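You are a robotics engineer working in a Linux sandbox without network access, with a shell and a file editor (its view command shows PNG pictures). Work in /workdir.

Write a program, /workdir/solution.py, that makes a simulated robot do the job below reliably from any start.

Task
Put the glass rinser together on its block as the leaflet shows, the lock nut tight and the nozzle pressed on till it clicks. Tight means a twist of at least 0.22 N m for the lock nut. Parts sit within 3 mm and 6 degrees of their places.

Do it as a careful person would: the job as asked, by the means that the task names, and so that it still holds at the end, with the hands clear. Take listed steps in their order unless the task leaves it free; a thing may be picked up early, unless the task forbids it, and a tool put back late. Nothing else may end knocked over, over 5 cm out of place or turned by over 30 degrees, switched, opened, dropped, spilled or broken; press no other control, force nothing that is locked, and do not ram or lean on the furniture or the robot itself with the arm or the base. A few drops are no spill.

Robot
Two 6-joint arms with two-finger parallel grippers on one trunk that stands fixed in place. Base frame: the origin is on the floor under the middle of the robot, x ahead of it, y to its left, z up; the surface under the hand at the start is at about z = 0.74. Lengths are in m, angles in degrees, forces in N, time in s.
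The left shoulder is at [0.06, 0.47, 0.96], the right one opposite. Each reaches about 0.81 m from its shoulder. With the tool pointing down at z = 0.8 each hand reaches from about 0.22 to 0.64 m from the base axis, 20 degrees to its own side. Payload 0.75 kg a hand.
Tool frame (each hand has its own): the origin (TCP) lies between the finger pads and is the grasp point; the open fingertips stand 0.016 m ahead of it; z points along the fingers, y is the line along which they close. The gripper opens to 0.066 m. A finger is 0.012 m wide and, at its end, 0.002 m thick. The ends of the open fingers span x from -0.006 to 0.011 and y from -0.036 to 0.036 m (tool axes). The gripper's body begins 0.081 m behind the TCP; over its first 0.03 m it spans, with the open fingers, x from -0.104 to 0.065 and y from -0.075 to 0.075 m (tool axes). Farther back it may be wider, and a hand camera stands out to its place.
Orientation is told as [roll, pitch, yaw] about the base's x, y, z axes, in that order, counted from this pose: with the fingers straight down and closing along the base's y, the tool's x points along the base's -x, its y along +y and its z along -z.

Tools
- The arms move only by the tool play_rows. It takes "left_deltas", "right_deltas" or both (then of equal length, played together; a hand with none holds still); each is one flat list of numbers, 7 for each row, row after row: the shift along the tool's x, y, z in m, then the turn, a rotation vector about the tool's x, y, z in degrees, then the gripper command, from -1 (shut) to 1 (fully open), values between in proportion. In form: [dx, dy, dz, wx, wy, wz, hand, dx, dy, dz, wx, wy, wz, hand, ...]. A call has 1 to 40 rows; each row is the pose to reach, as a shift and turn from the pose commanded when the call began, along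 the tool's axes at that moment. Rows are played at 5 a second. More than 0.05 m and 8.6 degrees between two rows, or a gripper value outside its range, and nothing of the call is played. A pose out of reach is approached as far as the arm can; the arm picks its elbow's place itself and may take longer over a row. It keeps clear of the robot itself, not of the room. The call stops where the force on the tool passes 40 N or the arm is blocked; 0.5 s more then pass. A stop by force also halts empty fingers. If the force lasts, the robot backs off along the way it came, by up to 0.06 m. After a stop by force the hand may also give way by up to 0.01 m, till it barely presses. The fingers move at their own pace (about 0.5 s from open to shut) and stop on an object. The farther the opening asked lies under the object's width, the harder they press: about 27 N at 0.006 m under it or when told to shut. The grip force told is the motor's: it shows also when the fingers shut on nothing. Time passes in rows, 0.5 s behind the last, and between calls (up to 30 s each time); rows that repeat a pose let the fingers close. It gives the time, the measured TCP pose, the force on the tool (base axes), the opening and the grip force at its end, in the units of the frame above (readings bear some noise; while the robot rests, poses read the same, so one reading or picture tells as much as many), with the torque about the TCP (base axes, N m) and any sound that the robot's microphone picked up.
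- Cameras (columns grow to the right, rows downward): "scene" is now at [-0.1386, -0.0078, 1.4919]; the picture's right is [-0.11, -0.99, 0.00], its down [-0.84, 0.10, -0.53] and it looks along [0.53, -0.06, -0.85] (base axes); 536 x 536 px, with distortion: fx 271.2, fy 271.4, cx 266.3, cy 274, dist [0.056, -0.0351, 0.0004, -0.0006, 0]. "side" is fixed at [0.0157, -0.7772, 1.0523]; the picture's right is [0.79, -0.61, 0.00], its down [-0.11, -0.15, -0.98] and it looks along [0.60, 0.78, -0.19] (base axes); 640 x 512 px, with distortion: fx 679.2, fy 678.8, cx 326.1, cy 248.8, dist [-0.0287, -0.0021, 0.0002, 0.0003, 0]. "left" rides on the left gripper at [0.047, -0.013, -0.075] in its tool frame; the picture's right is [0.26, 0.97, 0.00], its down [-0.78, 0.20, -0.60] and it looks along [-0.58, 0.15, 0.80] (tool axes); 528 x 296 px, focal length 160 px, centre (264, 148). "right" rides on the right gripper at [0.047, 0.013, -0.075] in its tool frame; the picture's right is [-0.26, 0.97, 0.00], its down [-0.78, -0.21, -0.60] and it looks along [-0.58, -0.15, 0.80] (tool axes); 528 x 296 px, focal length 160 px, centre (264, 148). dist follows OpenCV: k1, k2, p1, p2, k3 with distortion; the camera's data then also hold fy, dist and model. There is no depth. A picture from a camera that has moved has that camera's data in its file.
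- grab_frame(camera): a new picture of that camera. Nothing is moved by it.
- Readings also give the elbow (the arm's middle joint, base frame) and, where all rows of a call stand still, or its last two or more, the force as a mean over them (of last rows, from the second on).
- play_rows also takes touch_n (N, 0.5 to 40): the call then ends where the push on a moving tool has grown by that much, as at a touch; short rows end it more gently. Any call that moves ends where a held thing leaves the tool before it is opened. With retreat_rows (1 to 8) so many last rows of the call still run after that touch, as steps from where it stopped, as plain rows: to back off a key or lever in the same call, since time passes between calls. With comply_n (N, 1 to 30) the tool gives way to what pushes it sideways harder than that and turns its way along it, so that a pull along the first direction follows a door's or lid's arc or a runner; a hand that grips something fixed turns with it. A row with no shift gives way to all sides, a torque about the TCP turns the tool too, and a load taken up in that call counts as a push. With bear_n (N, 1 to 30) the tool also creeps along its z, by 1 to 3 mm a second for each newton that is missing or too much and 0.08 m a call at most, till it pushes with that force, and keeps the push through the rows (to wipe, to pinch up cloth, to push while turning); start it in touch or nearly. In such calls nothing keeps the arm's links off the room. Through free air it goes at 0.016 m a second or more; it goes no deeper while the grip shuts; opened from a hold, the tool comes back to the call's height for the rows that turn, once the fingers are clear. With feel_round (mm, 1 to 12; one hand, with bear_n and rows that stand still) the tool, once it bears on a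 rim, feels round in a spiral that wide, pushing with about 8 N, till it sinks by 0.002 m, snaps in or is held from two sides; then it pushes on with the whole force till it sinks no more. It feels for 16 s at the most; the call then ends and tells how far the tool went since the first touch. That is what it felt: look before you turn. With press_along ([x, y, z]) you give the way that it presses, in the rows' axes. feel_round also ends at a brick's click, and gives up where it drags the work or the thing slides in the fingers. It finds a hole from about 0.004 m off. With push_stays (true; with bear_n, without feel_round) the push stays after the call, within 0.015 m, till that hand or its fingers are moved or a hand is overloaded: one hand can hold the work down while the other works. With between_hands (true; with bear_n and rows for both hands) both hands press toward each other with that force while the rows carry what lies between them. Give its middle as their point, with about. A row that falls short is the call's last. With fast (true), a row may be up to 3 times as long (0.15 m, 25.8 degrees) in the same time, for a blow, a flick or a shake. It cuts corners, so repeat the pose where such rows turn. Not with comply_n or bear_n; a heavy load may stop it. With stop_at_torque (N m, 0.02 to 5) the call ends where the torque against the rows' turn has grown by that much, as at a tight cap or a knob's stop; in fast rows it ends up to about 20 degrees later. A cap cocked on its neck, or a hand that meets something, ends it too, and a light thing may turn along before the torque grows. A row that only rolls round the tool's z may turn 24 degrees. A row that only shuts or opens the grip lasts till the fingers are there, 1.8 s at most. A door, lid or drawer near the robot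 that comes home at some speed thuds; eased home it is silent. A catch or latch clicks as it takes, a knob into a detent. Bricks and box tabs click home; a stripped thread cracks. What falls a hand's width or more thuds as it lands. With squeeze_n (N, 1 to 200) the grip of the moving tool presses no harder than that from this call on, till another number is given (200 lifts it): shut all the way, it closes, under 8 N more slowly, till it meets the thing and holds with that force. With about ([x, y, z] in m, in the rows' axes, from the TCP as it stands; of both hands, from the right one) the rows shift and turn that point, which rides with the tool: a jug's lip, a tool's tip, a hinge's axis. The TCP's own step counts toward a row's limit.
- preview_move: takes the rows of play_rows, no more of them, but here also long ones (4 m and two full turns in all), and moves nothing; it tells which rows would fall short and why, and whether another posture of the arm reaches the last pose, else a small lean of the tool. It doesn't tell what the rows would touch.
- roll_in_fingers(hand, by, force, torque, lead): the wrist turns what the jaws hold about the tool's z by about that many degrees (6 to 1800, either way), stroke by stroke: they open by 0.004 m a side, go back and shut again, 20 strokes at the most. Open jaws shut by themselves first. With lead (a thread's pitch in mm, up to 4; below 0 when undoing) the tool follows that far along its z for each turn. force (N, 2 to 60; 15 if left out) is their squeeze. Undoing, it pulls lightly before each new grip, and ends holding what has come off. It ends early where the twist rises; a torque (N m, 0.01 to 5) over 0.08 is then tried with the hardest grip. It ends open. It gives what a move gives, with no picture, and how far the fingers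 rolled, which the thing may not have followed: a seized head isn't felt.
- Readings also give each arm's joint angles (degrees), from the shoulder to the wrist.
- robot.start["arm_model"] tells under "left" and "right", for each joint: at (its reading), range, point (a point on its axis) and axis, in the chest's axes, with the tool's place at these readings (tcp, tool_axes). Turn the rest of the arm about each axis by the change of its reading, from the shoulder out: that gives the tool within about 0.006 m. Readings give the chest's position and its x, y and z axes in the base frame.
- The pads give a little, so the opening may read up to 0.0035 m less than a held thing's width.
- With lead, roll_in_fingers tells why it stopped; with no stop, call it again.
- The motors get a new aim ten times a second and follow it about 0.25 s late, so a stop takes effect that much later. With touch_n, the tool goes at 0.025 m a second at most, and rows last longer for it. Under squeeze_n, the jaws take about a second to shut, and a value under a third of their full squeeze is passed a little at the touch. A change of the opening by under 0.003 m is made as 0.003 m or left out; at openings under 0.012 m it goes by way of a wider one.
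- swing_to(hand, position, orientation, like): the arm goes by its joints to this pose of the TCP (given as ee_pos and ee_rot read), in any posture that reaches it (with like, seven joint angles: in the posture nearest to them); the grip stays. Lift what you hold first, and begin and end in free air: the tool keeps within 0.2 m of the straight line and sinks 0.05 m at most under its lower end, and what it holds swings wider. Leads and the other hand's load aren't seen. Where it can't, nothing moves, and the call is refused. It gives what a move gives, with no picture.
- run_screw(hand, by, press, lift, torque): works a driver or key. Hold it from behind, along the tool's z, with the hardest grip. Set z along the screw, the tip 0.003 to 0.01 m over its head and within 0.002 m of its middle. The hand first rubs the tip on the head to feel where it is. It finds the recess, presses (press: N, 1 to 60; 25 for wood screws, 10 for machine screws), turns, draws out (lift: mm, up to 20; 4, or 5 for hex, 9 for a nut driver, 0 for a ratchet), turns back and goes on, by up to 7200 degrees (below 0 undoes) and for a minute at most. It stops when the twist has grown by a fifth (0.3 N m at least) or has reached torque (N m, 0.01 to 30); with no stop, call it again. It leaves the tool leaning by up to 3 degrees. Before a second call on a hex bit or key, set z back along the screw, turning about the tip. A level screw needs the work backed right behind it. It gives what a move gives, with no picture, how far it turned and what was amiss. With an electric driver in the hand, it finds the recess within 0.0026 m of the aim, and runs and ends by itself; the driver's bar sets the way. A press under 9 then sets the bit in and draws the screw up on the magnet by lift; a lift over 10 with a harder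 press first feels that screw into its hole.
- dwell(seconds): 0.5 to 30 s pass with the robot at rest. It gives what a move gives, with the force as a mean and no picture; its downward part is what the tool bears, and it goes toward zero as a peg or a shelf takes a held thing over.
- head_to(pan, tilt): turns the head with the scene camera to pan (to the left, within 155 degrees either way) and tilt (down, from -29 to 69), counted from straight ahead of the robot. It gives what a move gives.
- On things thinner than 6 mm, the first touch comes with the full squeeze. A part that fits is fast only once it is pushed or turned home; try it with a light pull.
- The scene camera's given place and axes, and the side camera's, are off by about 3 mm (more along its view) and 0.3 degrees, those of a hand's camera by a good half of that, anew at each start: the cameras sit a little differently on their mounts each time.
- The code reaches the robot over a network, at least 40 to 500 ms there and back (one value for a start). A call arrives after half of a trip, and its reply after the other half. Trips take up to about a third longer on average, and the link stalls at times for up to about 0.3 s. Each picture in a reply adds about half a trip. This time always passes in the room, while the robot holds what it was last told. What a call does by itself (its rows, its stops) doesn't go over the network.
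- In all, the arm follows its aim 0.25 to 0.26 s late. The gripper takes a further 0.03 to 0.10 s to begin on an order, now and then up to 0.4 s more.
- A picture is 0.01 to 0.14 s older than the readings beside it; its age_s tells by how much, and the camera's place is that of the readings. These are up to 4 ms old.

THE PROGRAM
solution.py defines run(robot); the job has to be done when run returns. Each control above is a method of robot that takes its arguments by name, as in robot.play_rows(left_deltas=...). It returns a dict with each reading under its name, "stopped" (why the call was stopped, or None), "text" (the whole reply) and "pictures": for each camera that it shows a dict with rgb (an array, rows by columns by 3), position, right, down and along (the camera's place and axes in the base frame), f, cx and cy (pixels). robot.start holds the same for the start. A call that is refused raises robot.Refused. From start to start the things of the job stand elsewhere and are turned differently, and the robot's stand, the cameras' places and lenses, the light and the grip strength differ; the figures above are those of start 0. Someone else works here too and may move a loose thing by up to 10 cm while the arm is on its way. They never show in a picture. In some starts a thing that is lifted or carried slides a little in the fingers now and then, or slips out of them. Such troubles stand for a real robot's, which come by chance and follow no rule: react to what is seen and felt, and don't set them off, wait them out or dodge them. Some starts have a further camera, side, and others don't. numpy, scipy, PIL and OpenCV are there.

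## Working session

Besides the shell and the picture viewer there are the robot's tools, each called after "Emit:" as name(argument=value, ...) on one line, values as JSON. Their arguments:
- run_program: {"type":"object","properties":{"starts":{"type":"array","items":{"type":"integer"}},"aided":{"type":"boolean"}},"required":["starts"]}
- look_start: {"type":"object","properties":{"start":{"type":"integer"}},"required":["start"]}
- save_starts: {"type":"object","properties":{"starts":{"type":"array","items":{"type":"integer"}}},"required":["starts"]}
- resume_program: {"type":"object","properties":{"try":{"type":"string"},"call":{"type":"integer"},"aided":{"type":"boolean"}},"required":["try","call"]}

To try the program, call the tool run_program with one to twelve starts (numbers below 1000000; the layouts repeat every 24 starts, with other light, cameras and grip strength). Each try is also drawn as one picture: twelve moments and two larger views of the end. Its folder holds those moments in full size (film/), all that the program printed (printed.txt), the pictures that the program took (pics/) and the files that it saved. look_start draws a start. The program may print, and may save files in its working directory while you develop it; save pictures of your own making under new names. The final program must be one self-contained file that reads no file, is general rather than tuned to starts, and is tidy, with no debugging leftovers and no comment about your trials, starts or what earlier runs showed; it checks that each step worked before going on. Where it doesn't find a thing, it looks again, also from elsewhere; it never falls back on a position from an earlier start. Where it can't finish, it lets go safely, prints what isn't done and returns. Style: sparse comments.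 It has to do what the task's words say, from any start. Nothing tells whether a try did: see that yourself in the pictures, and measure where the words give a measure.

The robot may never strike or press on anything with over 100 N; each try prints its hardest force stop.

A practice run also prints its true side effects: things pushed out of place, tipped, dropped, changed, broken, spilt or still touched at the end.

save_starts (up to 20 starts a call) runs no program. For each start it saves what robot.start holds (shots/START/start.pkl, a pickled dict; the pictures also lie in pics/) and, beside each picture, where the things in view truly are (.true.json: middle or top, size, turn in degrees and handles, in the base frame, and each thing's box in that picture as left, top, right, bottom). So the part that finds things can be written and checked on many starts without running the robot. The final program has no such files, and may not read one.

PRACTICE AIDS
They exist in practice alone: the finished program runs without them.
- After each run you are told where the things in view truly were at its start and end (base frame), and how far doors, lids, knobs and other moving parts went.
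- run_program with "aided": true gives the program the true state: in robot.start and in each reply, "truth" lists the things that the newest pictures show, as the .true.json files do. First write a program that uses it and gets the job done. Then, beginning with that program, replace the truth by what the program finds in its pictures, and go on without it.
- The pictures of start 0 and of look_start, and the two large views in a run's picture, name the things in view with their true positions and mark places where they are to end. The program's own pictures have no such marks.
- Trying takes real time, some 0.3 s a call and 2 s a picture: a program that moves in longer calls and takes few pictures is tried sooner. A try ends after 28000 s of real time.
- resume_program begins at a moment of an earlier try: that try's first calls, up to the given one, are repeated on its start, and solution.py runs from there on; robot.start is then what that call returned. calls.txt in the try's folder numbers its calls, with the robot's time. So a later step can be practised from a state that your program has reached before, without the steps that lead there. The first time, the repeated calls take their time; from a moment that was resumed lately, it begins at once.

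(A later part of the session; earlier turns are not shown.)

```bash
cd /workdir; cat src/job.py
```

```text
# ---------------------------------------------------------------- the job
# Where a hand looks from its tray's middle (forward, outward), from how far, with what turn and lean.
TRAY_LOOKS = [(-0.14, 0.13, 0.2, 0, 0), (-0.04, 0.15, 0.18, -35, 0), (-0.04, 0.04, 0.22, -10, 15),
              (0, 0, 0.17, 20, 0), (-0.1, -0.02, 0.17, 45, 0)]
# Close looks at a part: turn, lean, and how far aside from the arm's own bearing the hand leans.
CLOSE_LOOKS = [(0, 25, -40), (0, 25, 40), (0, 0, 0)]
NUT_SEAT, PITCH, TIGHT = 67 * MM, 2 * MM, 0.22


class Stuck(Exception):
    """The job cannot go on."""


class Job:
    def __init__(self, robot):
        self.robot, self.bench = robot, Bench()
        self.arms = {hand: Arm(robot, hand) for hand in SIDE}
        self.arm, self.held, self.stack_views = self.arms['left'], None, []
        self.home, self.bore, self.tries = None, 0.0, 0

    # ------------------------------------------------------------ moving and looking
    def look(self, camera=None):
        camera = camera or self.arm.hand
        picture = self.robot.grab_frame(camera=camera)['pictures'][camera]
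        return View(camera, picture, {hand: (arm.linkage, arm.q, arm.width) for hand, arm in self.arms.items()})

    def lifted(self, T, height):
        """The pose raised till the hand and its load are over that height, and drawn back into reach."""
        points = gripper(self.arm.opening) + ([apply(self.held.pose, self.held.shape.skin)] if self.held else [])
        T = shifted(T, UP * max(height - apply(T, np.vstack(points))[:, 2].min(), 0))
        while stretch(self.arm.hand, T) > REACH + 6 * MM:
            T = shifted(T, 2 * MM * unit(shoulder(self.arm.hand) - T[:3, 3] + HAND * T[:3, 2]) * [1, 1, 0])
        return T

    def rise(self):
        T = self.arm.target
        self.arm.move(self.lifted(T, self.bench.ceiling(T[:3, 3], T[:3, 3]) + 0.012), speed=0.06)

    def travel(self, goal):
        arm = self.arm
        height = self.bench.ceiling(arm.target[:3, 3], goal[:3, 3]) + 0.02
        up, over = self.lifted(arm.target, height), self.lifted(goal, height)
        first, last = arm.linkage.readings(up), arm.linkage.readings(over)
        t = np.linspace(0, 1, int(max(np.linalg.norm((over - up)[:3, 3]) / 0.027, abs(last - first).max() / 5 / DEG)) + 3)
        way = [self.lifted(frame(arm.linkage.tool(first + s * (last - first))[:3, :3], (up + s * (over - up))[:3, 3]), height)
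               for s in (3 * t ** 2 - 2 * t ** 3)[1:]]
        arm.follow(eased(arm.target, up, 0.15) + way + eased(over, goal, 0.1))

    def look_at(self, p, distance, turn=0, lean=0, aside=0):
        hand = self.arm.hand
        T = facing(hand, p, distance, turn * DEG * SIDE[hand], lean * DEG, bearing(hand, p) + aside * DEG)
        self.travel(self.lifted(T, self.bench.ceiling(p, T[:3, 3]) + 0.02))
        return self.look()

    def rest_pose(self, hand):
        return tool_pose([0.33, 0.47 * SIDE[hand], 0.93], 0)

    def park(self):
        self.travel(self.rest_pose(self.arm.hand))

    def use(self, hand):
        if hand != self.arm.hand:
            self.park()
            self.arm, self.stack_views = self.arms[hand], []

    def nearer_hand(self, p):
        return 'left' if p[1] > 0 else 'right'

    def survey(self):
        bench, views = self.bench, []
        for hand, arm in self.arms.items():
            arm.swing(self.rest_pose(hand))
        self.robot.head_to(pan=(0, 12, -12)[self.tries % 3], tilt=52 - 2 * self.tries)
        if not bench.lay_out(self.look('scene')):
            raise Mishap('the trays and the block were not found')
        for hand in ('right', 'left'):
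            self.use(hand)
            views += [self.look_at(bench[hand + ' tray'].pose[:3, 3] + [x, y * SIDE[hand], 0], far, turn + 7 * self.tries, lean)
                      for x, y, far, turn, lean in TRAY_LOOKS]
            views += [self.look_at(bench['block'].middle, 0.15, -25, 10), self.look_at(STATION, 0.13, 50)]
            bench.hue(views[-1], 'teal')
        quality = bench.calibrate(views)
        say('calibrated', np.array(quality) * 100, *[np.degrees(a.linkage.offsets.value) for a in self.arms.values()])  # dev
        if min(quality) < 0.6:
            for arm in self.arms.values():
                arm.linkage = Linkage(arm.hand, arm.linkage.told_mount)
            raise Mishap('the hand cameras do not agree with the arms')
        for name in COLOURS:
            if name in PARTS:
                hand = PARTS[name].hand
                side = SIDE[hand] * (BENCH[:, 1] - bench['block'].middle[1]) > -0.07
                bench.find(name, [view for view in views if view.name == hand], side, 0.4)
                report(bench, name)  # dev
        marks = [t for t in bench if t.name not in ('leaflet', 'spring', 'nozzle', 'plunger', 'star')]
        for mark in marks:
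            mark.put(mark.pose, [4 * MM, 4 * MM, 0, 0, 0, 2 * DEG])
        unknowns = [u for arm in self.arms.values() for u in (arm.linkage.offsets, arm.linkage.foot_error)]
        adjust(list(product(views, marks)), unknowns + [mark.motion for mark in marks], (2, 1.5, 1.2), bench)
        self.home = bench['block'].pose[:3, 3]

    def recheck(self, views, but):
        """Keep up with loose parts that have been moved."""
        bench = self.bench
        for name in COLOURS:
            if name != but and name not in bench.stack and name in bench.things:
                shown = [view for view in views if Sighting(view, bench[name], bench).share > 0.7]
                place = bench[name].middle
                if shown and near(place, 0.15, bench[but].middle) and bench.fit(bench[name], shown) < 0.4:
                    bench.find(name, views, near(place, 0.13), 0.5)
                    say('  moved?', name); report(bench, name)  # dev

    def inspect(self, name):
        """Look at a part from close by, where it was last seen."""
        place = self.bench[name].middle
        far = 0.08 + 1.3 * SHAPES[name].radius
        views = [self.look_at(place, far, turn + 10 * self.tries, lean, aside) for turn, lean, aside in CLOSE_LOOKS]
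        found = self.bench.find(name, views, near(place, 0.025), 0.42)
        report(self.bench, name)  # dev
        if found:
            self.recheck(views, name)
        elif not self.bench.find(name, views, near(place, 0.15), 0.42):
            self.search(name, place)
        return found

    def search(self, name, place):
        """Look over the table from other places, the nearest first."""
        spots = [np.array([x, y, TABLE]) for x in (0.3, 0.42, 0.54) for y in np.arange(-0.5, 0.51, 0.2)]
        for spot in sorted(spots, key=lambda p: np.linalg.norm(p - place + [0.04, 0, 0])):
            self.use(self.nearer_hand(spot))
            views = [self.look_at(spot, 0.17, turn + 10 * self.tries) for turn in (-30, 30)]
            found = self.bench.find(name, views, near(spot, 0.22), 0.5)
            say('  search', spot * 1e3); report(self.bench, name)  # dev
            if found:
                return
        raise Stuck(f'the {name} is nowhere to be seen')

    def approach(self, name, hand):
        """Find a loose thing with the hand that is to take it."""
        for _ in range(5):
            if name not in self.bench.things:
                self.search(name, self.bench[hand + ' tray'].middle)
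            place = self.bench[name].middle
            self.use(hand if near(shoulder(hand), 0.62, place) else self.nearer_hand(place))
            if self.inspect(name):
                return
        raise Mishap(f'the {name} was not found')

    # ------------------------------------------------------------ the block
    def fetch_block(self):
        """Draw the block by its pocket to where both hands reach straight down on it."""
        for _ in range(4):
            self.approach('block', self.nearer_hand(self.home))
            arm, start = self.arm, self.bench['block'].pose[:3, 3]
            if near(STATION, 0.014, start):
                return
            corner = np.array([STATION[0], start[1], TABLE])
            way = np.vstack([np.linspace(start, corner, 20), np.linspace(corner, STATION, 10)])
            loose = [t for t in self.bench if t.name in PARTS and near(t.middle, t.shape.radius + 0.067, way).any()]
            if loose:
                self.pick(loose[0].name)
                self.set_aside()
                continue
            stops = [start, corner + 0.022 * unit(corner - start)]
            if not near(STATION, 0.008, corner):
                stops += [corner, STATION + 0.012 * unit(STATION - corner)]
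            poses = [facing(arm.hand, p + UP * 0.038, 8 * MM) for p in stops]
            arm.opening = 0.01
            self.travel(shifted(poses[0], UP * 0.02))
            arm.move(poses[0], speed=0.04)
            arm.move(*poses[1:], speed=0.08)
            eased_off = shifted(arm.pose, 4 * MM * unit(stops[-2] - stops[-1]))
            arm.move(eased_off, shifted(eased_off, UP * 0.03), speed=0.06)
            arm.opening = OPEN
            self.bench['block'].put(shifted(self.bench['block'].pose, STATION - start))
        raise Mishap('the block does not come along')

    def shove(self, start, end):
        """Push the block by its side, between the open fingers."""
        way = unit(end - start)
        poses = [facing(self.arm.hand, p + UP * 0.016, TIP[2], lean=30 * DEG, yaw=np.arctan2(way[1], way[0]))
                 for p in (start - 0.07 * way, start - 0.055 * way, end - 0.045 * way, end - 0.085 * way)]
        self.travel(poses[0])
        self.arm.move(*poses[1:], speed=0.04)

    def return_block(self):
        start = self.axis
        corner = np.array([start[0], self.home[1], TABLE])
        if not near(corner, 0.012, start):
            self.use('right' if corner[1] > start[1] else 'left')
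            self.shove(start, corner)
        self.use(self.nearer_hand(self.home))
        self.look(); say('  corner', corner * 1e3, tr('block'), tr('nut'))  # dev
        self.shove(corner, self.home - [0.01, 0, 0])
        self.look(); say('  home', self.home * 1e3, tr('block'), tr('nut'))  # dev

    # ------------------------------------------------------------ carrying
    def pick(self, name):
        part, bench = PARTS[name], self.bench
        if not (name in bench.things and near(self.axis, 0.01, bench[name].middle) and bench[name].pose[2, 3] > TABLE + 0.02):
            self.approach(name, part.hand)
        arm, thing = self.arm, bench[name]
        hold, arm.opening = best_hold(arm.hand, thing, bench, (1.5 - 0.5 * self.tries) * MM)
        self.travel(shifted(thing.pose @ hold, UP * 0.025))
        edges = bench.fit(thing, [self.look()], 2 * MM, rise=0)
        say('  over', name, edges, off(thing))  # dev
        if edges < 0.4:
            raise Mishap(f'the {name} has been moved')
        goal = thing.pose @ hold
        arm.settle(goal, TIP, MM, UP * 0.008, tries=6)
        edges = bench.fit(thing, [self.look()], 2 * MM, rise=0)
        say('  at', name, edges, off(thing))  # dev
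        arm.grip(0, squeeze_n=part.squeeze)
        say('  grip', arm.width / MM, arm.reply[arm.hand + '_finger_force'])  # dev
        if not 0.75 * part.width - 1.5 < arm.width / MM < part.width + 2.5:
            raise Mishap(f'the {name} is not in the fingers')
        missed = apply(inverse(arm.pose), apply(thing.pose @ hold, PAD)) - PAD
        thing.put(shifted(inverse(hold), missed * [1, 0, 1]))
        thing.hand, self.held, arm.snapped = arm.hand, thing, False
        arm.move(shifted(goal, UP * 0.025), speed=0.05)
        self.check_hold()

    @property
    def holding(self):
        return self.held and self.arm.opening == 0 and self.arm.width / MM > 0.6 * PARTS[self.held.name].width - 1

    def check_hold(self):
        """See how the part lies in the fingers."""
        thing, view = self.held, self.look()
        if not self.holding:
            raise Mishap(f'the {thing.name} has slipped out')
        droops = thing.name == 'dish'
        spread = [2 * MM, 0.4 * MM, MM, (4 if droops else 1) * DEG, (2 if thing.name == 'nozzle' else 5) * DEG,
                  2 * DEG * (thing.name == 'star')]
        if thing.name == 'ball':
            spread[3:] = 0, 0, 0
        before, best = thing.pose, (-1, None)
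        for wide in (1, 3):
            thing.put(before, np.multiply(spread, wide), frame(p=PAD))
            moves = grid((2.5 * MM * max(wide, 2.5 * droops), 0.6 * MM), 0, (2 * MM * wide, MM), (8 * DEG, 0.7 * DEG) if droops else 0,
                         ((2 if droops else 8) * DEG * wide, 2 * DEG) if thing.name == 'star' or wide > 1 and spread[4] else 0, 0)
            thing.motion.value = moves[sweep(thing, [view], moves, self.bench).argmax()]
            adjust([(view, thing)], [thing.motion], (3, 2, 1.5, 1.2), self.bench)
            edges = agreement(thing, [view], self.bench)
            say('  in hand', thing.motion.value * np.r_[[1e3] * 3, [57.3] * 3], edges, off(thing, view))  # dev
            if edges > best[0] + 0.08:
                best = edges, thing.pose
            if edges > 0.45:
                break
        thing.put(best[1])
        return view

    def let_go(self):
        arm, thing = self.arm, self.held
        if thing:
            thing.hand, self.held = None, None
            thing.put(arm.pose @ thing.pose)
        if arm.opening == 0:
            arm.grip(np.clip(arm.width + 0.01, 0.014, OPEN))
        self.rise()
        arm.opening = OPEN

    def set_aside(self):
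        """Put the part down on the free table: upright if the hold allows it, else with its top toward the arm."""
        arm, thing = self.arm, self.held
        others = self.bench.obstacles(thing)
        spot = max((np.array([0.34, y * SIDE[arm.hand], TABLE]) for y in (0.17, 0.21, 0.25, 0.29, 0.33)),
                   key=lambda p: min(np.linalg.norm((others - p)[:, :2], axis=1).min(), 0.06))
        tilt = 0 if slant(inverse(thing.pose)) < 40 * DEG or thing.name not in LYING else LYING[thing.name] * DEG
        poses = [frame(rot_z(bearing(arm.hand, spot)) @ rot_y(-tilt) @ rot_z(yaw), spot) @ inverse(thing.pose)
                 for yaw in np.arange(0, 360, 5) * DEG]
        T = min(poses, key=lambda T: strain(arm.hand, T) + slant(T) / DEG)
        T = shifted(T, UP * (TABLE + MM - apply(T, np.vstack(gripper(arm.width) + [apply(thing.pose, thing.shape.skin)]))[:, 2].min()))
        self.travel(shifted(T, UP * 0.01))
        arm.move(T, speed=0.03)
        self.let_go()

    # ------------------------------------------------------------ the stack
    @property
    def axis(self):
        """Where the stack stands on the table."""
        name = [name for name in ('block', 'body', 'dish') if name in self.bench.stack][-1]
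        return np.r_[self.bench[name].pose[:2, 3], TABLE]

    def view_stack(self):
        """Look down on the stack from two places."""
        T = self.lifted(facing(self.arm.hand, self.axis, 0), max(self.bench.ceiling(self.axis, self.axis), TABLE + 0.07) + 0.02)
        self.stack_views = []
        for ahead in (0.038, 0):
            self.travel(self.lifted(T @ frame(p=[-ahead, 0, 0]), 0))
            self.stack_views.append(self.look())

    def follow_stack(self):
        """Bring the places of the mounted parts up to date."""
        bench = self.bench
        for name in bench.stack:
            if name not in ('ball', 'spring') and max(Sighting(v, bench[name], bench).share for v in self.stack_views) > 0.15:
                edges = bench.fit(bench[name], self.stack_views, 3 * MM, 0, 3 * DEG * (name in ('plunger', 'star')))
                say('  stack', name, edges, off(bench[name]))  # dev
        if bench.stack == ['block']:
            bench.turn(bench['block'], self.stack_views)

    def bore_redness(self):
        mouth = apply(self.bench['body'].pose, grid((3 * MM, MM), (3 * MM, MM), 0) + UP * 0.049)
        red, green, _ = np.mean([np.log(sample(view.rgb, view.project(mouth)) / self.bench.whites[view.name] + 6)
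                                 for view in self.stack_views], (0, 1))
        say('  bore', float(red - green), 'before', float(self.bore))  # dev
        return red - green

    def seated(self, name):
        """Whether the part is to be seen in its place. If it hangs higher up on the stack, it is noted there."""
        bench, part = self.bench, PARTS[name]
        self.view_stack()
        views, last_seen = self.stack_views, bench.things.get(name)
        seat = apply(bench[part.on].pose, UP * (TABLE + part.seat * MM - bench[part.on].pose[2, 3]))
        turn = heading((last_seen if name == 'star' and last_seen else bench[part.on]).pose)
        thing = bench.things[name] = Thing(name, SHAPES[name], frame(rot_z(turn), seat))
        if name in ('ball', 'spring'):
            seen = (self.bore_redness() - self.bore) * (1 if name == 'ball' else -1) > 0.12
        else:
            fits = []
            for rise in (0, *np.arange(4, part.entry - part.seat + 3, 3)):
                thing.put(frame(rot_z(turn), seat + UP * rise * MM))
                fits.append((bench.fit(thing, views, (6 if rise else 2.5) * MM, 1.5 * MM, 3 * DEG) - 0.08 * (rise > 0), thing.pose))
            edges, pose = max(fits, key=lambda fit: fit[0])
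            thing.put(pose)
            seen = edges > 0.42
            say('  SEATED?', name, np.array([f[0] for f in fits]) * 100, 'high', (pose[2, 3] - seat[2]) / MM, off(thing))  # dev
        if seen and thing.pose[2, 3] < seat[2] + 3.5 * MM:
            thing.put(frame(thing.pose[:3, :3] if name == 'star' else rot_z(turn), [*thing.middle[:2], seat[2]]))
            bench.stack.append(name)
        elif not seen:
            bench.things[name] = last_seen or thing
            if near(self.axis, 0.02, bench[name].middle):
                self.lose(bench[name])
        self.follow_stack()
        if bench.stack[-1] == name and name in ('body', 'ball'):
            self.bore = self.bore_redness()
        return name in bench.stack

    def lose(self, thing):
        """Expect the part on the table, under where it was last."""
        thing.put(frame(p=[*thing.middle[:2], TABLE]))

    def insert(self):
        arm, thing, bench = self.arm, self.held, self.bench
        part, base = PARTS[thing.name], bench[PARTS[thing.name].on]
        entry = TABLE + part.entry * MM

        def on_axis(z):
            return apply(base.pose, UP * (z - base.pose[2, 3]))

        def at(z):
            """The tool's pose that has the part's foot there, upright."""
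            return frame(turn, on_axis(z)) @ inverse(thing.pose)

        yaws = heading(base.pose) + np.arange(0, 360, 60 if thing.name == 'body' else 10) * DEG
        turn, _ = setting(arm.hand, thing.pose, on_axis(entry), yaws + (0, 4, -6, 14, -16)[self.tries] * DEG)
        top = max(entry, base.pose[2, 3] + base.shape.height)
        self.travel(self.lifted(at(top), bench.ceiling(base.middle, base.middle) + 0.012))
        self.check_hold()
        arm.move(at(top + 0.01), speed=0.06)
        for z in sorted({round(top, 3), round(entry, 3)}, reverse=True):
            view = self.check_hold()
            probe = Thing(base.name, base.shape, base.pose); say('  base shift', bench.fit(probe, [view], 2 * MM, 0), (probe.pose - base.pose)[:2, 3] / MM)  # dev
            arm.settle(at(z + 2.5 * MM), thing.pose[:3, 3], 0.5 * MM, UP * 0.006)
        for depth in sorted({min(4, part.depth), part.depth}):
            arm.move(at(entry - depth * MM), speed=0.025)
            self.check_hold()
            short = apply(arm.pose, thing.pose[:3, 3])[2] - (entry - depth * MM)
            say('  down', depth, 'short', short / MM, arm.miss(PAD) / MM, arm.reply[arm.hand + '_contact_force'])  # dev
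            if depth > 3 and short > min(0.8 * depth, depth - 1) * MM:
                raise Mishap(f'the {thing.name} catches on the {base.name}')

    def mount(self, name):
        if not self.held:
            self.use(PARTS[name].hand)
            if self.tries and self.seated(name):
                return
            if not self.stack_views:
                self.view_stack()
                self.follow_stack()
            self.pick(name)
        if not fit_to_mount(self.arm.hand, name, inverse(self.held.pose)):
            self.set_aside()
            raise Mishap(f'the {name} had to be taken anew')
        self.keep(name + '_held')  # dev
        self.insert()
        if name == 'nozzle':
            self.click()
        self.let_go()
        if not self.seated(name):
            raise Mishap(f'the {name} is not in its place')

    # ------------------------------------------------------------ nut and nozzle
    def straddle(self, p, roll, opening, within):
        """Bring the fingertips down on both sides of p, with the wrist at this roll."""
        arm = self.arm
        arm.opening = opening
        arm.roll(roll - arm.goal[5], 110 * DEG)
        arm.settle(tool_pose(p + UP * TIP[2], bearing(arm.hand, p) - roll), TIP * UP, within, UP * 0.008)

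    def grip_nut(self, roll):
        arm, nut = self.arm, self.bench['nut']
        arm.grip(0.058)
        arm.roll(roll - arm.goal[5], 110 * DEG)
        edges = self.bench.fit(nut, [self.look()], 4 * MM, 0.3 * MM)
        say('  nut', edges, off(nut))  # dev
        p = nut.pose[:3, 3]
        self.straddle(np.r_[p[:2], max(p[2], TABLE + NUT_SEAT) + 2.5 * MM], roll, 0.058, 0.8 * MM)
        arm.grip(0, squeeze_n=200)
        if not 0.033 < arm.width < 0.0385:
            raise Mishap('the nut is not in the fingers')

    def over_nut(self):
        p = self.bench['nut'].pose[:3, 3]
        self.travel(tool_pose(p + UP * (TIP[2] + 8 * MM), bearing(self.arm.hand, p)))

    def screw(self):
        self.use('left')
        arm, nut, idle = self.arm, self.bench['nut'], []
        self.over_nut()
        for _ in range(10):
            self.grip_nut(-150 * DEG)
            arm.roll(300 * DEG, 45 * DEG, stop_at_torque=0.15)
            stiff = arm.reply['stopped'] or arm.twist > np.median(idle or [0.2]) + 0.15
            say('  stroke', arm.q[5] / DEG, arm.twist, arm.width / MM, arm.reply['stopped'])  # dev
            idle += [] if stiff else [arm.twist]
            sunk = min(PITCH * (arm.q[5] / DEG + 150) / 360, nut.pose[2, 3] - TABLE - NUT_SEAT)
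            nut.put(shifted(nut.pose, -UP * sunk))
            if stiff:
                self.recover()
                self.over_nut()
                if self.tighten(np.median(idle or [0.1])):
                    self.let_go()
                    nut.put(shifted(nut.pose, UP * (TABLE + NUT_SEAT - nut.pose[2, 3])))
                    self.stack_views = []
                    return
        raise Mishap('the nut does not get tight')

    def tighten(self, idle):
        """Turn in small steps, bearing down so that the block does not turn along. Gives whether the nut is tight."""
        arm, twists, tight = self.arm, [0], False
        self.grip_nut(-90 * DEG)
        arm.press(5, 10, 15)
        while not tight and len(twists) < (35 if max(twists) > 0.15 else 20):
            arm.roll((2 if max(twists) > 0.12 else 5) * DEG, 10 * DEG)
            twists.append(arm.twist - idle)
            tight = min(twists[-3:]) > 1.5 * TIGHT or sum(twists[-8:]) / 8 > 1.25 * TIGHT
        self.look(); say('  twists', np.array(twists) * 100, 'idle', idle, tr('nut'), tr('body'), tr('block'))  # dev
        arm.roll(-DEG, 10 * DEG)
        arm.press(10, 0, -3)
        return tight

    def click(self):
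        arm, foot = self.arm, self.held.pose[:3, 3]
        arm.move(shifted(arm.target, (self.axis - apply(arm.target, foot)) * [1, 1, 0]), speed=0.01)
        self.keep('click')  # dev
        for force in range(2, 21, 2):
            arm.trim = np.clip(arm.trim - 0.5 * (arm.miss(foot) * [1, 1, 0]) @ rot_z(arm.goal[0]), -8 * MM, 8 * MM)
            arm.press(force, force)
            high = apply(arm.pose, foot)[2] - TABLE - PARTS['nozzle'].seat * MM
            self.look(); say('  press', force, 'high', high / MM, arm.miss(foot) / MM, arm.reply[arm.hand + '_contact_force'], tr('nozzle'), tr('plunger'))  # dev
            if arm.snapped or high < -3 * MM:
                break
        arm.press(force / 2, 0, -3)
        if not arm.snapped:
            raise Mishap('the nozzle has not clicked')

    def straighten(self):
        """Pressing may leave the plunger leaning in its bore; stand it up by the nozzle."""
        [self.look_at(self.axis + UP * 0.09, 0.08, 0, 50, a) for a in (-25, 25)]  # dev
        say('  lean', (self.bench['nozzle'].middle - self.axis)[:2] / MM, *[tr(n) for n in ('nut', 'boot', 'plunger', 'star', 'nozzle')])  # dev
        for _ in range(2):
            if near(self.axis, 2.5 * MM, self.bench['nozzle'].middle):
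                return
            p = self.axis + UP * 0.109
            self.travel(tool_pose(p + UP * 0.04, bearing(self.arm.hand, p)))
            for roll in (0, 90 * DEG):
                self.straddle(p, roll, 0.03, 0.5 * MM)
                self.arm.grip(0, squeeze_n=15)
                self.arm.grip(0.03)
            self.let_go()
            self.view_stack()
            self.follow_stack()
            say('  lean', (self.bench['nozzle'].middle - self.axis)[:2] / MM, *[tr(n) for n in ('nut', 'boot', 'plunger', 'star', 'nozzle')])  # dev

    # ------------------------------------------------------------ the whole
    def recover(self):
        """Get clear after a mishap, with the part if it is still held."""
        arm = self.arm
        thing, fast = self.held, self.held and self.held.name == 'nozzle' and arm.snapped
        if self.holding and not fast:
            self.rise()
        else:
            self.let_go()
            if thing and not fast:
                self.lose(thing)
        arm.swing(shifted(arm.target, UP * 0.008))

    def attempt(self, step, *arguments):
        for self.tries in range(5):
            try:
                if self.tries:
                    self.recover()
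                return step(*arguments)
            except (Mishap, self.robot.Refused) as mishap:
                reason = str(mishap)
                say('MISHAP', reason)  # dev
        raise Stuck(reason)

    def steps(self):
        yield 'find the parts', self.survey
        yield 'bring the block within reach', self.fetch_block
        for name in PARTS:
            yield f'fit the {name}', self.mount, name
            if name == 'nut':
                yield 'tighten the nut', self.screw
        yield 'stand the nozzle upright', self.straighten
        yield 'put the block back', self.return_block

    def leave(self):
        if self.held:
            self.set_aside()
        self.let_go()
        self.park()


def run(robot):
    job = Job(robot)
    todo = list(job.steps())
    todo = job.resume(todo)  # dev
    try:
        while todo:
            job.keep(todo[0][0])  # dev
            job.attempt(*todo[0][1:])
            todo.pop(0)
    except Stuck as reason:
        print(f'Stopped: {reason}. Not done: ' + ', '.join(step[0] for step in todo))
    try:
        job.attempt(job.leave)
    except Stuck as reason:
        print(f'The hand is not parked: {reason}')
```

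Emit:
resume_program(try="028_start75", call=528, aided=true)

```text
start 75: the program ran to its end; ended at 1191 s after 27 calls; force stops 0; side effects: gr nozzle is still touched; picture: runs/031_start75/film.png
truly, at the start (base frame, m): holding block middle [0.462, 0.035, 0.76], turned -87.0 degrees; valve body middle [0.629, 0.265, 0.769], turned 142.0 degrees; valve ball middle [0.44, 0.286, 0.75], turned 61.0 degrees; valve spring middle [0.613, 0.202, 0.753], turned -159.0 degrees; plunger middle [0.61, 0.367, 0.771], turned 166.0 degrees; rubber seal middle [0.538, 0.257, 0.755], turned -90.0 degrees; drip dish middle [0.601, -0.216, 0.754], turned -87.0 degrees; fibre washer middle [0.538, 0.179, 0.754], turned -90.0 degrees; rubber boot middle [0.449, 0.419, 0.748], turned -179.0 degrees; press star middle [0.476, -0.13, 0.76], turned -87.0 degrees; lock nut middle [0.616, 0.423, 0.746], turned 20.0 degrees; spray nozzle middle [0.472, -0.242, 0.756], turned -87.0 degrees; parts tray middle [0.544, -0.178, 0.751], turned -87.0 degrees; parts tray middle [0.538, 0.255, 0.748], turned -90.0 degrees
truly, at the end (base frame, m): holding block middle [0.343, 0.007, 0.76], turned -81.0 degrees; valve body middle [0.343, 0.007, 0.791], turned 96.0 degrees; valve ball middle [0.342, 0.006, 0.776], turned -16.0 degrees; valve spring middle [0.342, 0.008, 0.791], turned 169.0 degrees; plunger middle [0.342, 0.007, 0.827], turned 129.0 degrees; rubber seal middle [0.342, 0.007, 0.798], turned -154.0 degrees; drip dish middle [0.342, 0.007, 0.81], turned -37.0 degrees; fibre washer middle [0.342, 0.007, 0.805], turned -66.0 degrees; rubber boot middle [0.342, 0.007, 0.824], turned 123.0 degrees; press star middle [0.339, 0.006, 0.84], turned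 -144.0 degrees; lock nut middle [0.343, 0.007, 0.813], turned -57.0 degrees; spray nozzle middle [0.342, 0.007, 0.862], turned -58.0 degrees; parts tray middle [0.544, -0.178, 0.751], turned -87.0 degrees; parts tray middle [0.538, 0.255, 0.748], turned -90.0 degrees
```

```bash
cd /workdir; cat runs/031_start75/dev.txt | head -40; cat src/arm.py src/devlog.py src/devtail.py
```

```text
STATE nozzle 0 t 1115
start F [ 5.2  9.4 -0.6] z 7.4 n [0. 1.] t2 r6.0 p-0.2 t2 s0.0 boot-0
centred F [4.6 7.5 0.2] z 7.4 n [-1.  1.] t2 r6.0 p-0.2 t1 s0.0 boot-0
press 2 F [2.7 4.6 7.6] z 6.9 n [-1.  2.] t2 r5.5 p-0.2 t2 s-0.2 boot-0
later F [2.6 2.4 6.9] z 6.6 n [-2.  2.] t2 r5.0 p-0.2 t3 s-0.2 boot0
press 4 F [1.2 2.1 8.9] z 6.5 n [-2.  1.] t2 r5.0 p-0.2 t3 s-0.2 boot0
later F [-0.4 -0.5  7.8] z 6.3 n [-3.  1.] t2 r4.5 p-0.2 t3 s-0.2 boot0
rock 3 F [-3.8 -7.6  3. ] z 6.6 n [-1.  1.] t2 r4.8 p0.0 t1 s0.0 boot0
rock 4 F [-3.6 -6.2  2.5] z 7.4 n [-1.  0.] t2 r5.2 p0.0 t1 s0.0 boot-0
rock 5 F [-3.8 -6.1  2.5] z 7.6 n [-1.  0.] t2 r6.0 p-0.2 t0 s0.0 boot-1
rock 6 F [-4.8 -5.8  2.9] z 7.2 n [-1.  0.] t2 r6.0 p-0.8 t0 s0.0 boot0
rock 7 F [-0.8 -0.8  3.5] z 7.4 n [0. 1.] t2 r5.5 p-0.2 t1 s0.0 boot-3
rock 8 F [-3.9 -6.5  1.7] z 7.9 n [-1. -1.] t2 r6.0 p-0.2 t1 s0.0 boot-3
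rock 9 F [-4.  -7.1  1.6] z 8.0 n [ 0. -1.] t2 r6.0 p-0.2 t1 s0.0 boot-3
rock 10 F [-4.  -6.3  2.7] z 8.0 n [-1.  0.] t1 r6.0 p-0.2 t1 s0.0 boot-3
wall 211 sim 1190.1

# ---------------------------------------------------------------- arms
SAG = np.array([0, 2.55, 2.1, 3, 3, 0]) * DEG
FRICTION = np.array([0.3, 0.25, 0.25, 0.05, 0.1, 0.2]) * DEG
LOAD_FRICTION = np.array([0, 1.0, 0.8, 0, 0, 0]) * DEG
STIFFNESS = np.array([90, 265, 227, 40, 37, 20])
OPEN = 0.066


class Mishap(Exception):
    """A step went wrong, and may be tried again."""


def between(start, goal, shares):
    turn, shift = rotvec(goal[:3, :3] @ start[:3, :3].T), goal[:3, 3] - start[:3, 3]
    return [frame(rot(turn * s) @ start[:3, :3], start[:3, 3] + shift * s) for s in shares]


def steps(start, goal, length, angle):
    step = inverse(start) @ goal
    return int(np.ceil(max(np.linalg.norm(step[:3, 3]) / length, np.linalg.norm(rotvec(step[:3, :3])) / angle, 1e-6)))


def eased(start, goal, speed):
    t = np.linspace(0, 1, max(steps(start, goal, speed * 0.2 / 1.5, 7 * DEG / 1.5), 2) + 1)[1:]
    return between(start, goal, 3 * t ** 2 - 2 * t ** 3)


class Arm:
    """Brings a soft arm to true poses, by aiming ahead of its sag and friction."""

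    def __init__(self, robot, hand):
        self.robot, self.hand, self.reply = robot, hand, robot.start
        picture = robot.start['pictures'][hand]
        self.linkage = Linkage(hand, inverse(read_pose(robot.start, hand)) @ camera_pose(picture))
        self.aim, self.goal, self.opening, self.snapped = self.q, self.q, OPEN, False
        self.trim, self.way, self.borne = np.zeros(3), np.zeros(6), np.zeros(6)

    @property
    def q(self):
        return joints(self.hand, read_pose(self.reply, self.hand))

    @property
    def pose(self):
        return self.linkage.tool(self.q)

    @property
    def target(self):
        return self.linkage.tool(self.goal)

    @property
    def width(self):
        return self.reply[self.hand + '_grip_width']

    @property
    def twist(self):
        return self.reply[self.hand + '_moment'][2]

    def lead(self, q, push=0.0):
        """How far the aim has to lie ahead of the joints, for them to go on turning and to push down by that much."""
        tool, points, axes = chain(self.hand, q)
        lever = np.cross(axes, points[3] + 0.1 * tool[:3, 2] - points)[:, 2]
        return (SAG * lever + self.way * (FRICTION + LOAD_FRICTION * abs(lever)) - self.borne -
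                push * np.cross(axes, tool[:3, 3] - points)[:, 2] / STIFFNESS)

    def command(self, control, **arguments):
        self.reply = getattr(self.robot, control)(**arguments)
        self.snapped |= any(line.startswith('heard') and ('snap' in line or 'click' in line)
                            for line in self.reply['text'].splitlines())
        if self.reply['stopped']:
            self.aim, self.goal, self.way = self.q, self.q, np.zeros(6)
            self.borne = self.borne + self.lead(self.q)
            if 'stop_at_torque' not in arguments:
                raise Mishap(self.reply['stopped'])

    def play(self, aims, turn=8.3 * DEG, **options):
        start = last = forward(self.hand, self.aim)
        poses = []
        for T in [forward(self.hand, aim) for aim in aims]:
            poses += between(last, T, np.linspace(0, 1, steps(last, T, 0.048, turn) + 1)[1:])
            last = T
        for first in range(0, len(poses), 40):
            rows = []
            for T in poses[first:first + 40]:
                step = inverse(start) @ T
                rows += [*step[:3, 3], *np.degrees(rotvec(step[:3, :3])), 2 * self.opening / OPEN - 1]
            self.command('play_rows', **{self.hand + '_deltas': [float(v) for v in rows]}, **options)
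            start = T
        self.aim = aims[-1]

    def follow(self, poses, pushes=0.0, rest=1, **options):
        last, aims = self.goal, []
        for T, push in zip(poses, np.broadcast_to(pushes, len(poses))):
            self.goal = self.linkage.readings(T)
            turning = abs(self.goal - last) > 0.02 * DEG
            self.way, last = np.where(turning, np.sign(self.goal - last), self.way), np.where(turning, self.goal, last)
            q = self.linkage.readings(shifted(T, rot_z(self.goal[0]) @ self.trim))
            aims.append(q + self.lead(q, push))
        self.robot.note.update(goal=self.goal, way=self.way, aim=aims[-1], hand=self.hand, trim=self.trim)  # dev
        self.play(aims + aims[-1:] * rest, **options)

    def move(self, *goals, speed=0.2, **options):
        self.follow(sum((eased(a, b, speed) for a, b in zip((self.target,) + goals, goals)), []), **options)

    def miss(self, point):
        return apply(self.pose, point) - apply(self.target, point)

    def settle(self, goal, point, within, hop, tries=10):
        """Come down on the goal again and again, till this point of the tool lands close enough to its place."""
        aside = rot_z(self.goal[0])[:, 1] * 0.3 * MM
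        for k in range(tries):
            self.move(shifted(goal, hop + aside), goal, speed=0.03)
            miss = self.miss(point)
            self.trim = np.clip(self.trim - 0.5 * np.clip(miss @ rot_z(self.goal[0]), -3 * MM, 3 * MM), -6 * MM, 6 * MM)
            say('    settle', miss @ rot_z(self.goal[0]) / MM, 'trim', self.trim / MM)  # dev
            if np.linalg.norm(miss * [1, 1, 0.3]) < within * (1 + 1.5 * (k / tries) ** 2):
                break

    def press(self, *forces):
        """Bear down with one force after the other, from the height that the tool has reached."""
        here = shifted(self.target, UP * self.miss(np.zeros(3)))
        self.goal = self.linkage.readings(shifted(here, UP * 5 * MM))
        self.follow([here] * len(forces), forces)

    def swing(self, goal):
        self.goal, self.way = self.linkage.readings(goal), np.zeros(6)
        self.borne, self.trim = np.zeros(6), np.zeros(3)
        self.aim = self.goal + self.lead(self.goal)
        T = forward(self.hand, self.aim)
        angles = Rotation.from_matrix(T[:3, :3] @ DOWN_POSE).as_euler('xyz', degrees=True)
        self.command('swing_to', hand=self.hand, position=T[:3, 3].tolist(), orientation=angles.tolist())

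    def roll(self, by, rate, **options):
        rows = [[0, 0, 0, 0, 0, float(a / DEG), 2 * self.opening / OPEN - 1]
                for a in np.linspace(0, by, max(int(np.ceil(abs(by) / (0.2 * rate))), 1) + 1)[1:]]
        self.aim, self.goal = self.aim + np.eye(6)[5] * by, self.goal + np.eye(6)[5] * by
        self.command('play_rows', **{self.hand + '_deltas': sum(rows, [])}, **options)

    def grip(self, opening, **options):
        self.opening = opening
        self.play([self.aim] * 2, **options)

import pickle, time, base64, traceback
STATE = None
LINES = []
def say(*a):
    LINES.append(' '.join(np.array2string(np.asarray(x, float), precision=1, suppress_small=True, max_line_width=200) if isinstance(x, np.ndarray) else '%.4g' % x if isinstance(x, float) else str(x) for x in a))
def fmt(T): return '%s tilt %s' % ((T[:3, 3] * 1e3).round(1), np.degrees(np.arcsin(np.clip(T[:2, 2], -1, 1))).round(1))
NAMES={'holding block':'block','valve body':'body','valve ball':'ball','valve spring':'spring','plunger':'plunger','rubber seal':'seal','drip dish':'dish','fibre washer':'washer','lock nut':'nut','rubber boot':'boot','press star':'star','spray nozzle':'nozzle'}
TRUTH = {}
def tpose(n):
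    t=TRUTH[n]; return frame(rot_z(np.radians(t['yaw']+90*(n[:4]=='tray'))),[*t['centre'][:2],t['foot_top_z'][0]])
def tr(n):
    t=TRUTH.get(n); return '<%s %s %s t%s y%s>'%(n,[round(v*1e3) for v in t['centre']],[round(v*1e3) for v in t['foot_top_z']],t['tilt'],t['yaw']) if t else ''
class Logged:
    def __init__(s, robot):
        s.r = robot; s.start = robot.start; s.Refused = robot.Refused; s.log = [('start', {}, s.strip(robot.start), {})]; s.note = {}; s.t0 = time.time(); s.states = {}
    def strip(s, r):
        for t in r.get('truth',[]):
            n='tray'+'LR'[t['centre'][1]<0] if t['name']=='parts tray' else NAMES.get(t['name'])
            if n: TRUTH[n]=t
        d = {k: v for k, v in r.items() if k not in ('pictures',)}
        d['pictures'] = {c: {k: v for k, v in p.items() if k != 'rgb'} for c, p in r.get('pictures', {}).items()}
        return d
    def __getattr__(s, n):
        f = getattr(s.r, n)
        def g(**k):
            r = f(**k); s.note['wall'] = time.time() - s.t0; s.log.append((n, k, s.strip(r), dict(s.note)))
            for l in r.get('text', '').split('\n'):
                if not l.startswith(('left_', 'right_', 'left j', 'right j', 'chest', 'head', 'time', 'taken', 'stops so')) and l: say('   !', len(s.log) - 1, l)
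            return r
        return g
    def save(s):
        pickle.dump(s.log, open('log.pkl', 'wb')); pickle.dump(s.states, open('states.pkl', 'wb')); open('dev.txt', 'w').write('\n'.join(LINES) + '\nwall %d sim %s\n' % (time.time() - s.t0, [e[2]['time_s'] for e in s.log if 'time_s' in e[2]][-1]))

# dev tail
def off(t, view=None):
    P = t.placed(view) if view else t.pose; T = TRUTH.get(t.name)
    if not T: return ''
    m = apply(P, UP * t.shape.height / 2 + [.0045 * (t.name == 'star'), 0, 0]); s = 'at %s err %s tilt %.0f/%s' % (np.round(np.array(T['centre']) * 1e3).astype(int), ((m - T['centre']) * 1e3).round(1), np.degrees(np.arccos(np.clip(P[2, 2], -1, 1))), T['tilt'])
    return s + (' yawerr %.0f' % wrap(heading(P) / DEG - T['yaw'], 60) if t.name in HEXAGONS else '')
def report(b, n):
    say('  found' if n in b.things else '  NOT found', n, off(b[n]) if n in b.things else tr(n), *['%d,%d%s' % (e * 100, c * 100, '' if upright(t.pose) else 'L') for e, c, t in sorted(b.tried, key=lambda x: -x[0] ** 2 * x[1])[:3]])
def _keep(s, tag):
    tag = tag.replace('fit the ', '').replace(' ', '_'); s.robot.note['tag'] = tag; b = s.bench
    while tag in s.robot.states: tag += '+'
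    s.robot.states[tag] = pickle.dumps(dict(call=len(s.robot.log) - 1, tag=tag, things={t.name: (t.pose, t.hand) for t in b}, whites=b.whites, stack=b.stack, hand=s.arm.hand, truth=TRUTH,
        job={k: v for k, v in s.__dict__.items() if k not in ('robot', 'bench', 'arms', 'arm', 'held', 'stack_views')},
        arms={h: dict(d={k: v for k, v in a.__dict__.items() if k not in ('robot', 'linkage')}, m=a.linkage.told_mount, v=[a.linkage.offsets.value, a.linkage.foot_error.value, a.linkage.mount_error.value]) for h, a in s.arms.items()}))
    say('STATE', tag, len(s.robot.log) - 1, 't', s.arm.reply['time_s']); s.robot.save()
    if tag == UNTIL: raise SystemExit
def _restore(s, S):
    b = s.bench; TRUTH.update(S['truth'])
    for h, d in S['arms'].items():
        a = s.arms[h]; a.__dict__.update(d['d']); a.linkage = l = Linkage(h, d['m']); l.offsets.value, l.foot_error.value, l.mount_error.value = d['v']
    for n, (P, h) in S['things'].items():
        t = b.things[n] = Thing(n, SHAPES.get(n, LEAFLET if n == 'leaflet' else TRAY), P, h)
        if h: s.held = t
    b.whites, b.stack, s.arm = S['whites'], S['stack'], s.arms[S['hand']]; s.__dict__.update(S['job'])
def _resume(s, todo):
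    global JOB
    JOB = s
    if not STATE: return todo
    _restore(s, STATE); tag = STATE['tag'].rstrip('+').replace('_held', '').replace('click', 'nozzle')
    return todo[[t[0].replace('fit the ', '').replace(' ', '_') for t in todo].index(tag):]
Job.keep, Job.resume = _keep, _resume
if STATE:
    def _arm(s, robot, hand): s.robot, s.hand, s.snapped = robot, hand, False
    Arm.__init__ = _arm
UNTIL = None
_run = run
def run(robot):
    robot = Logged(robot)
    try:
        _run(robot)
    except SystemExit: pass
    except Exception: say(traceback.format_exc()); print('CRASH')
    finally: robot.save()
```

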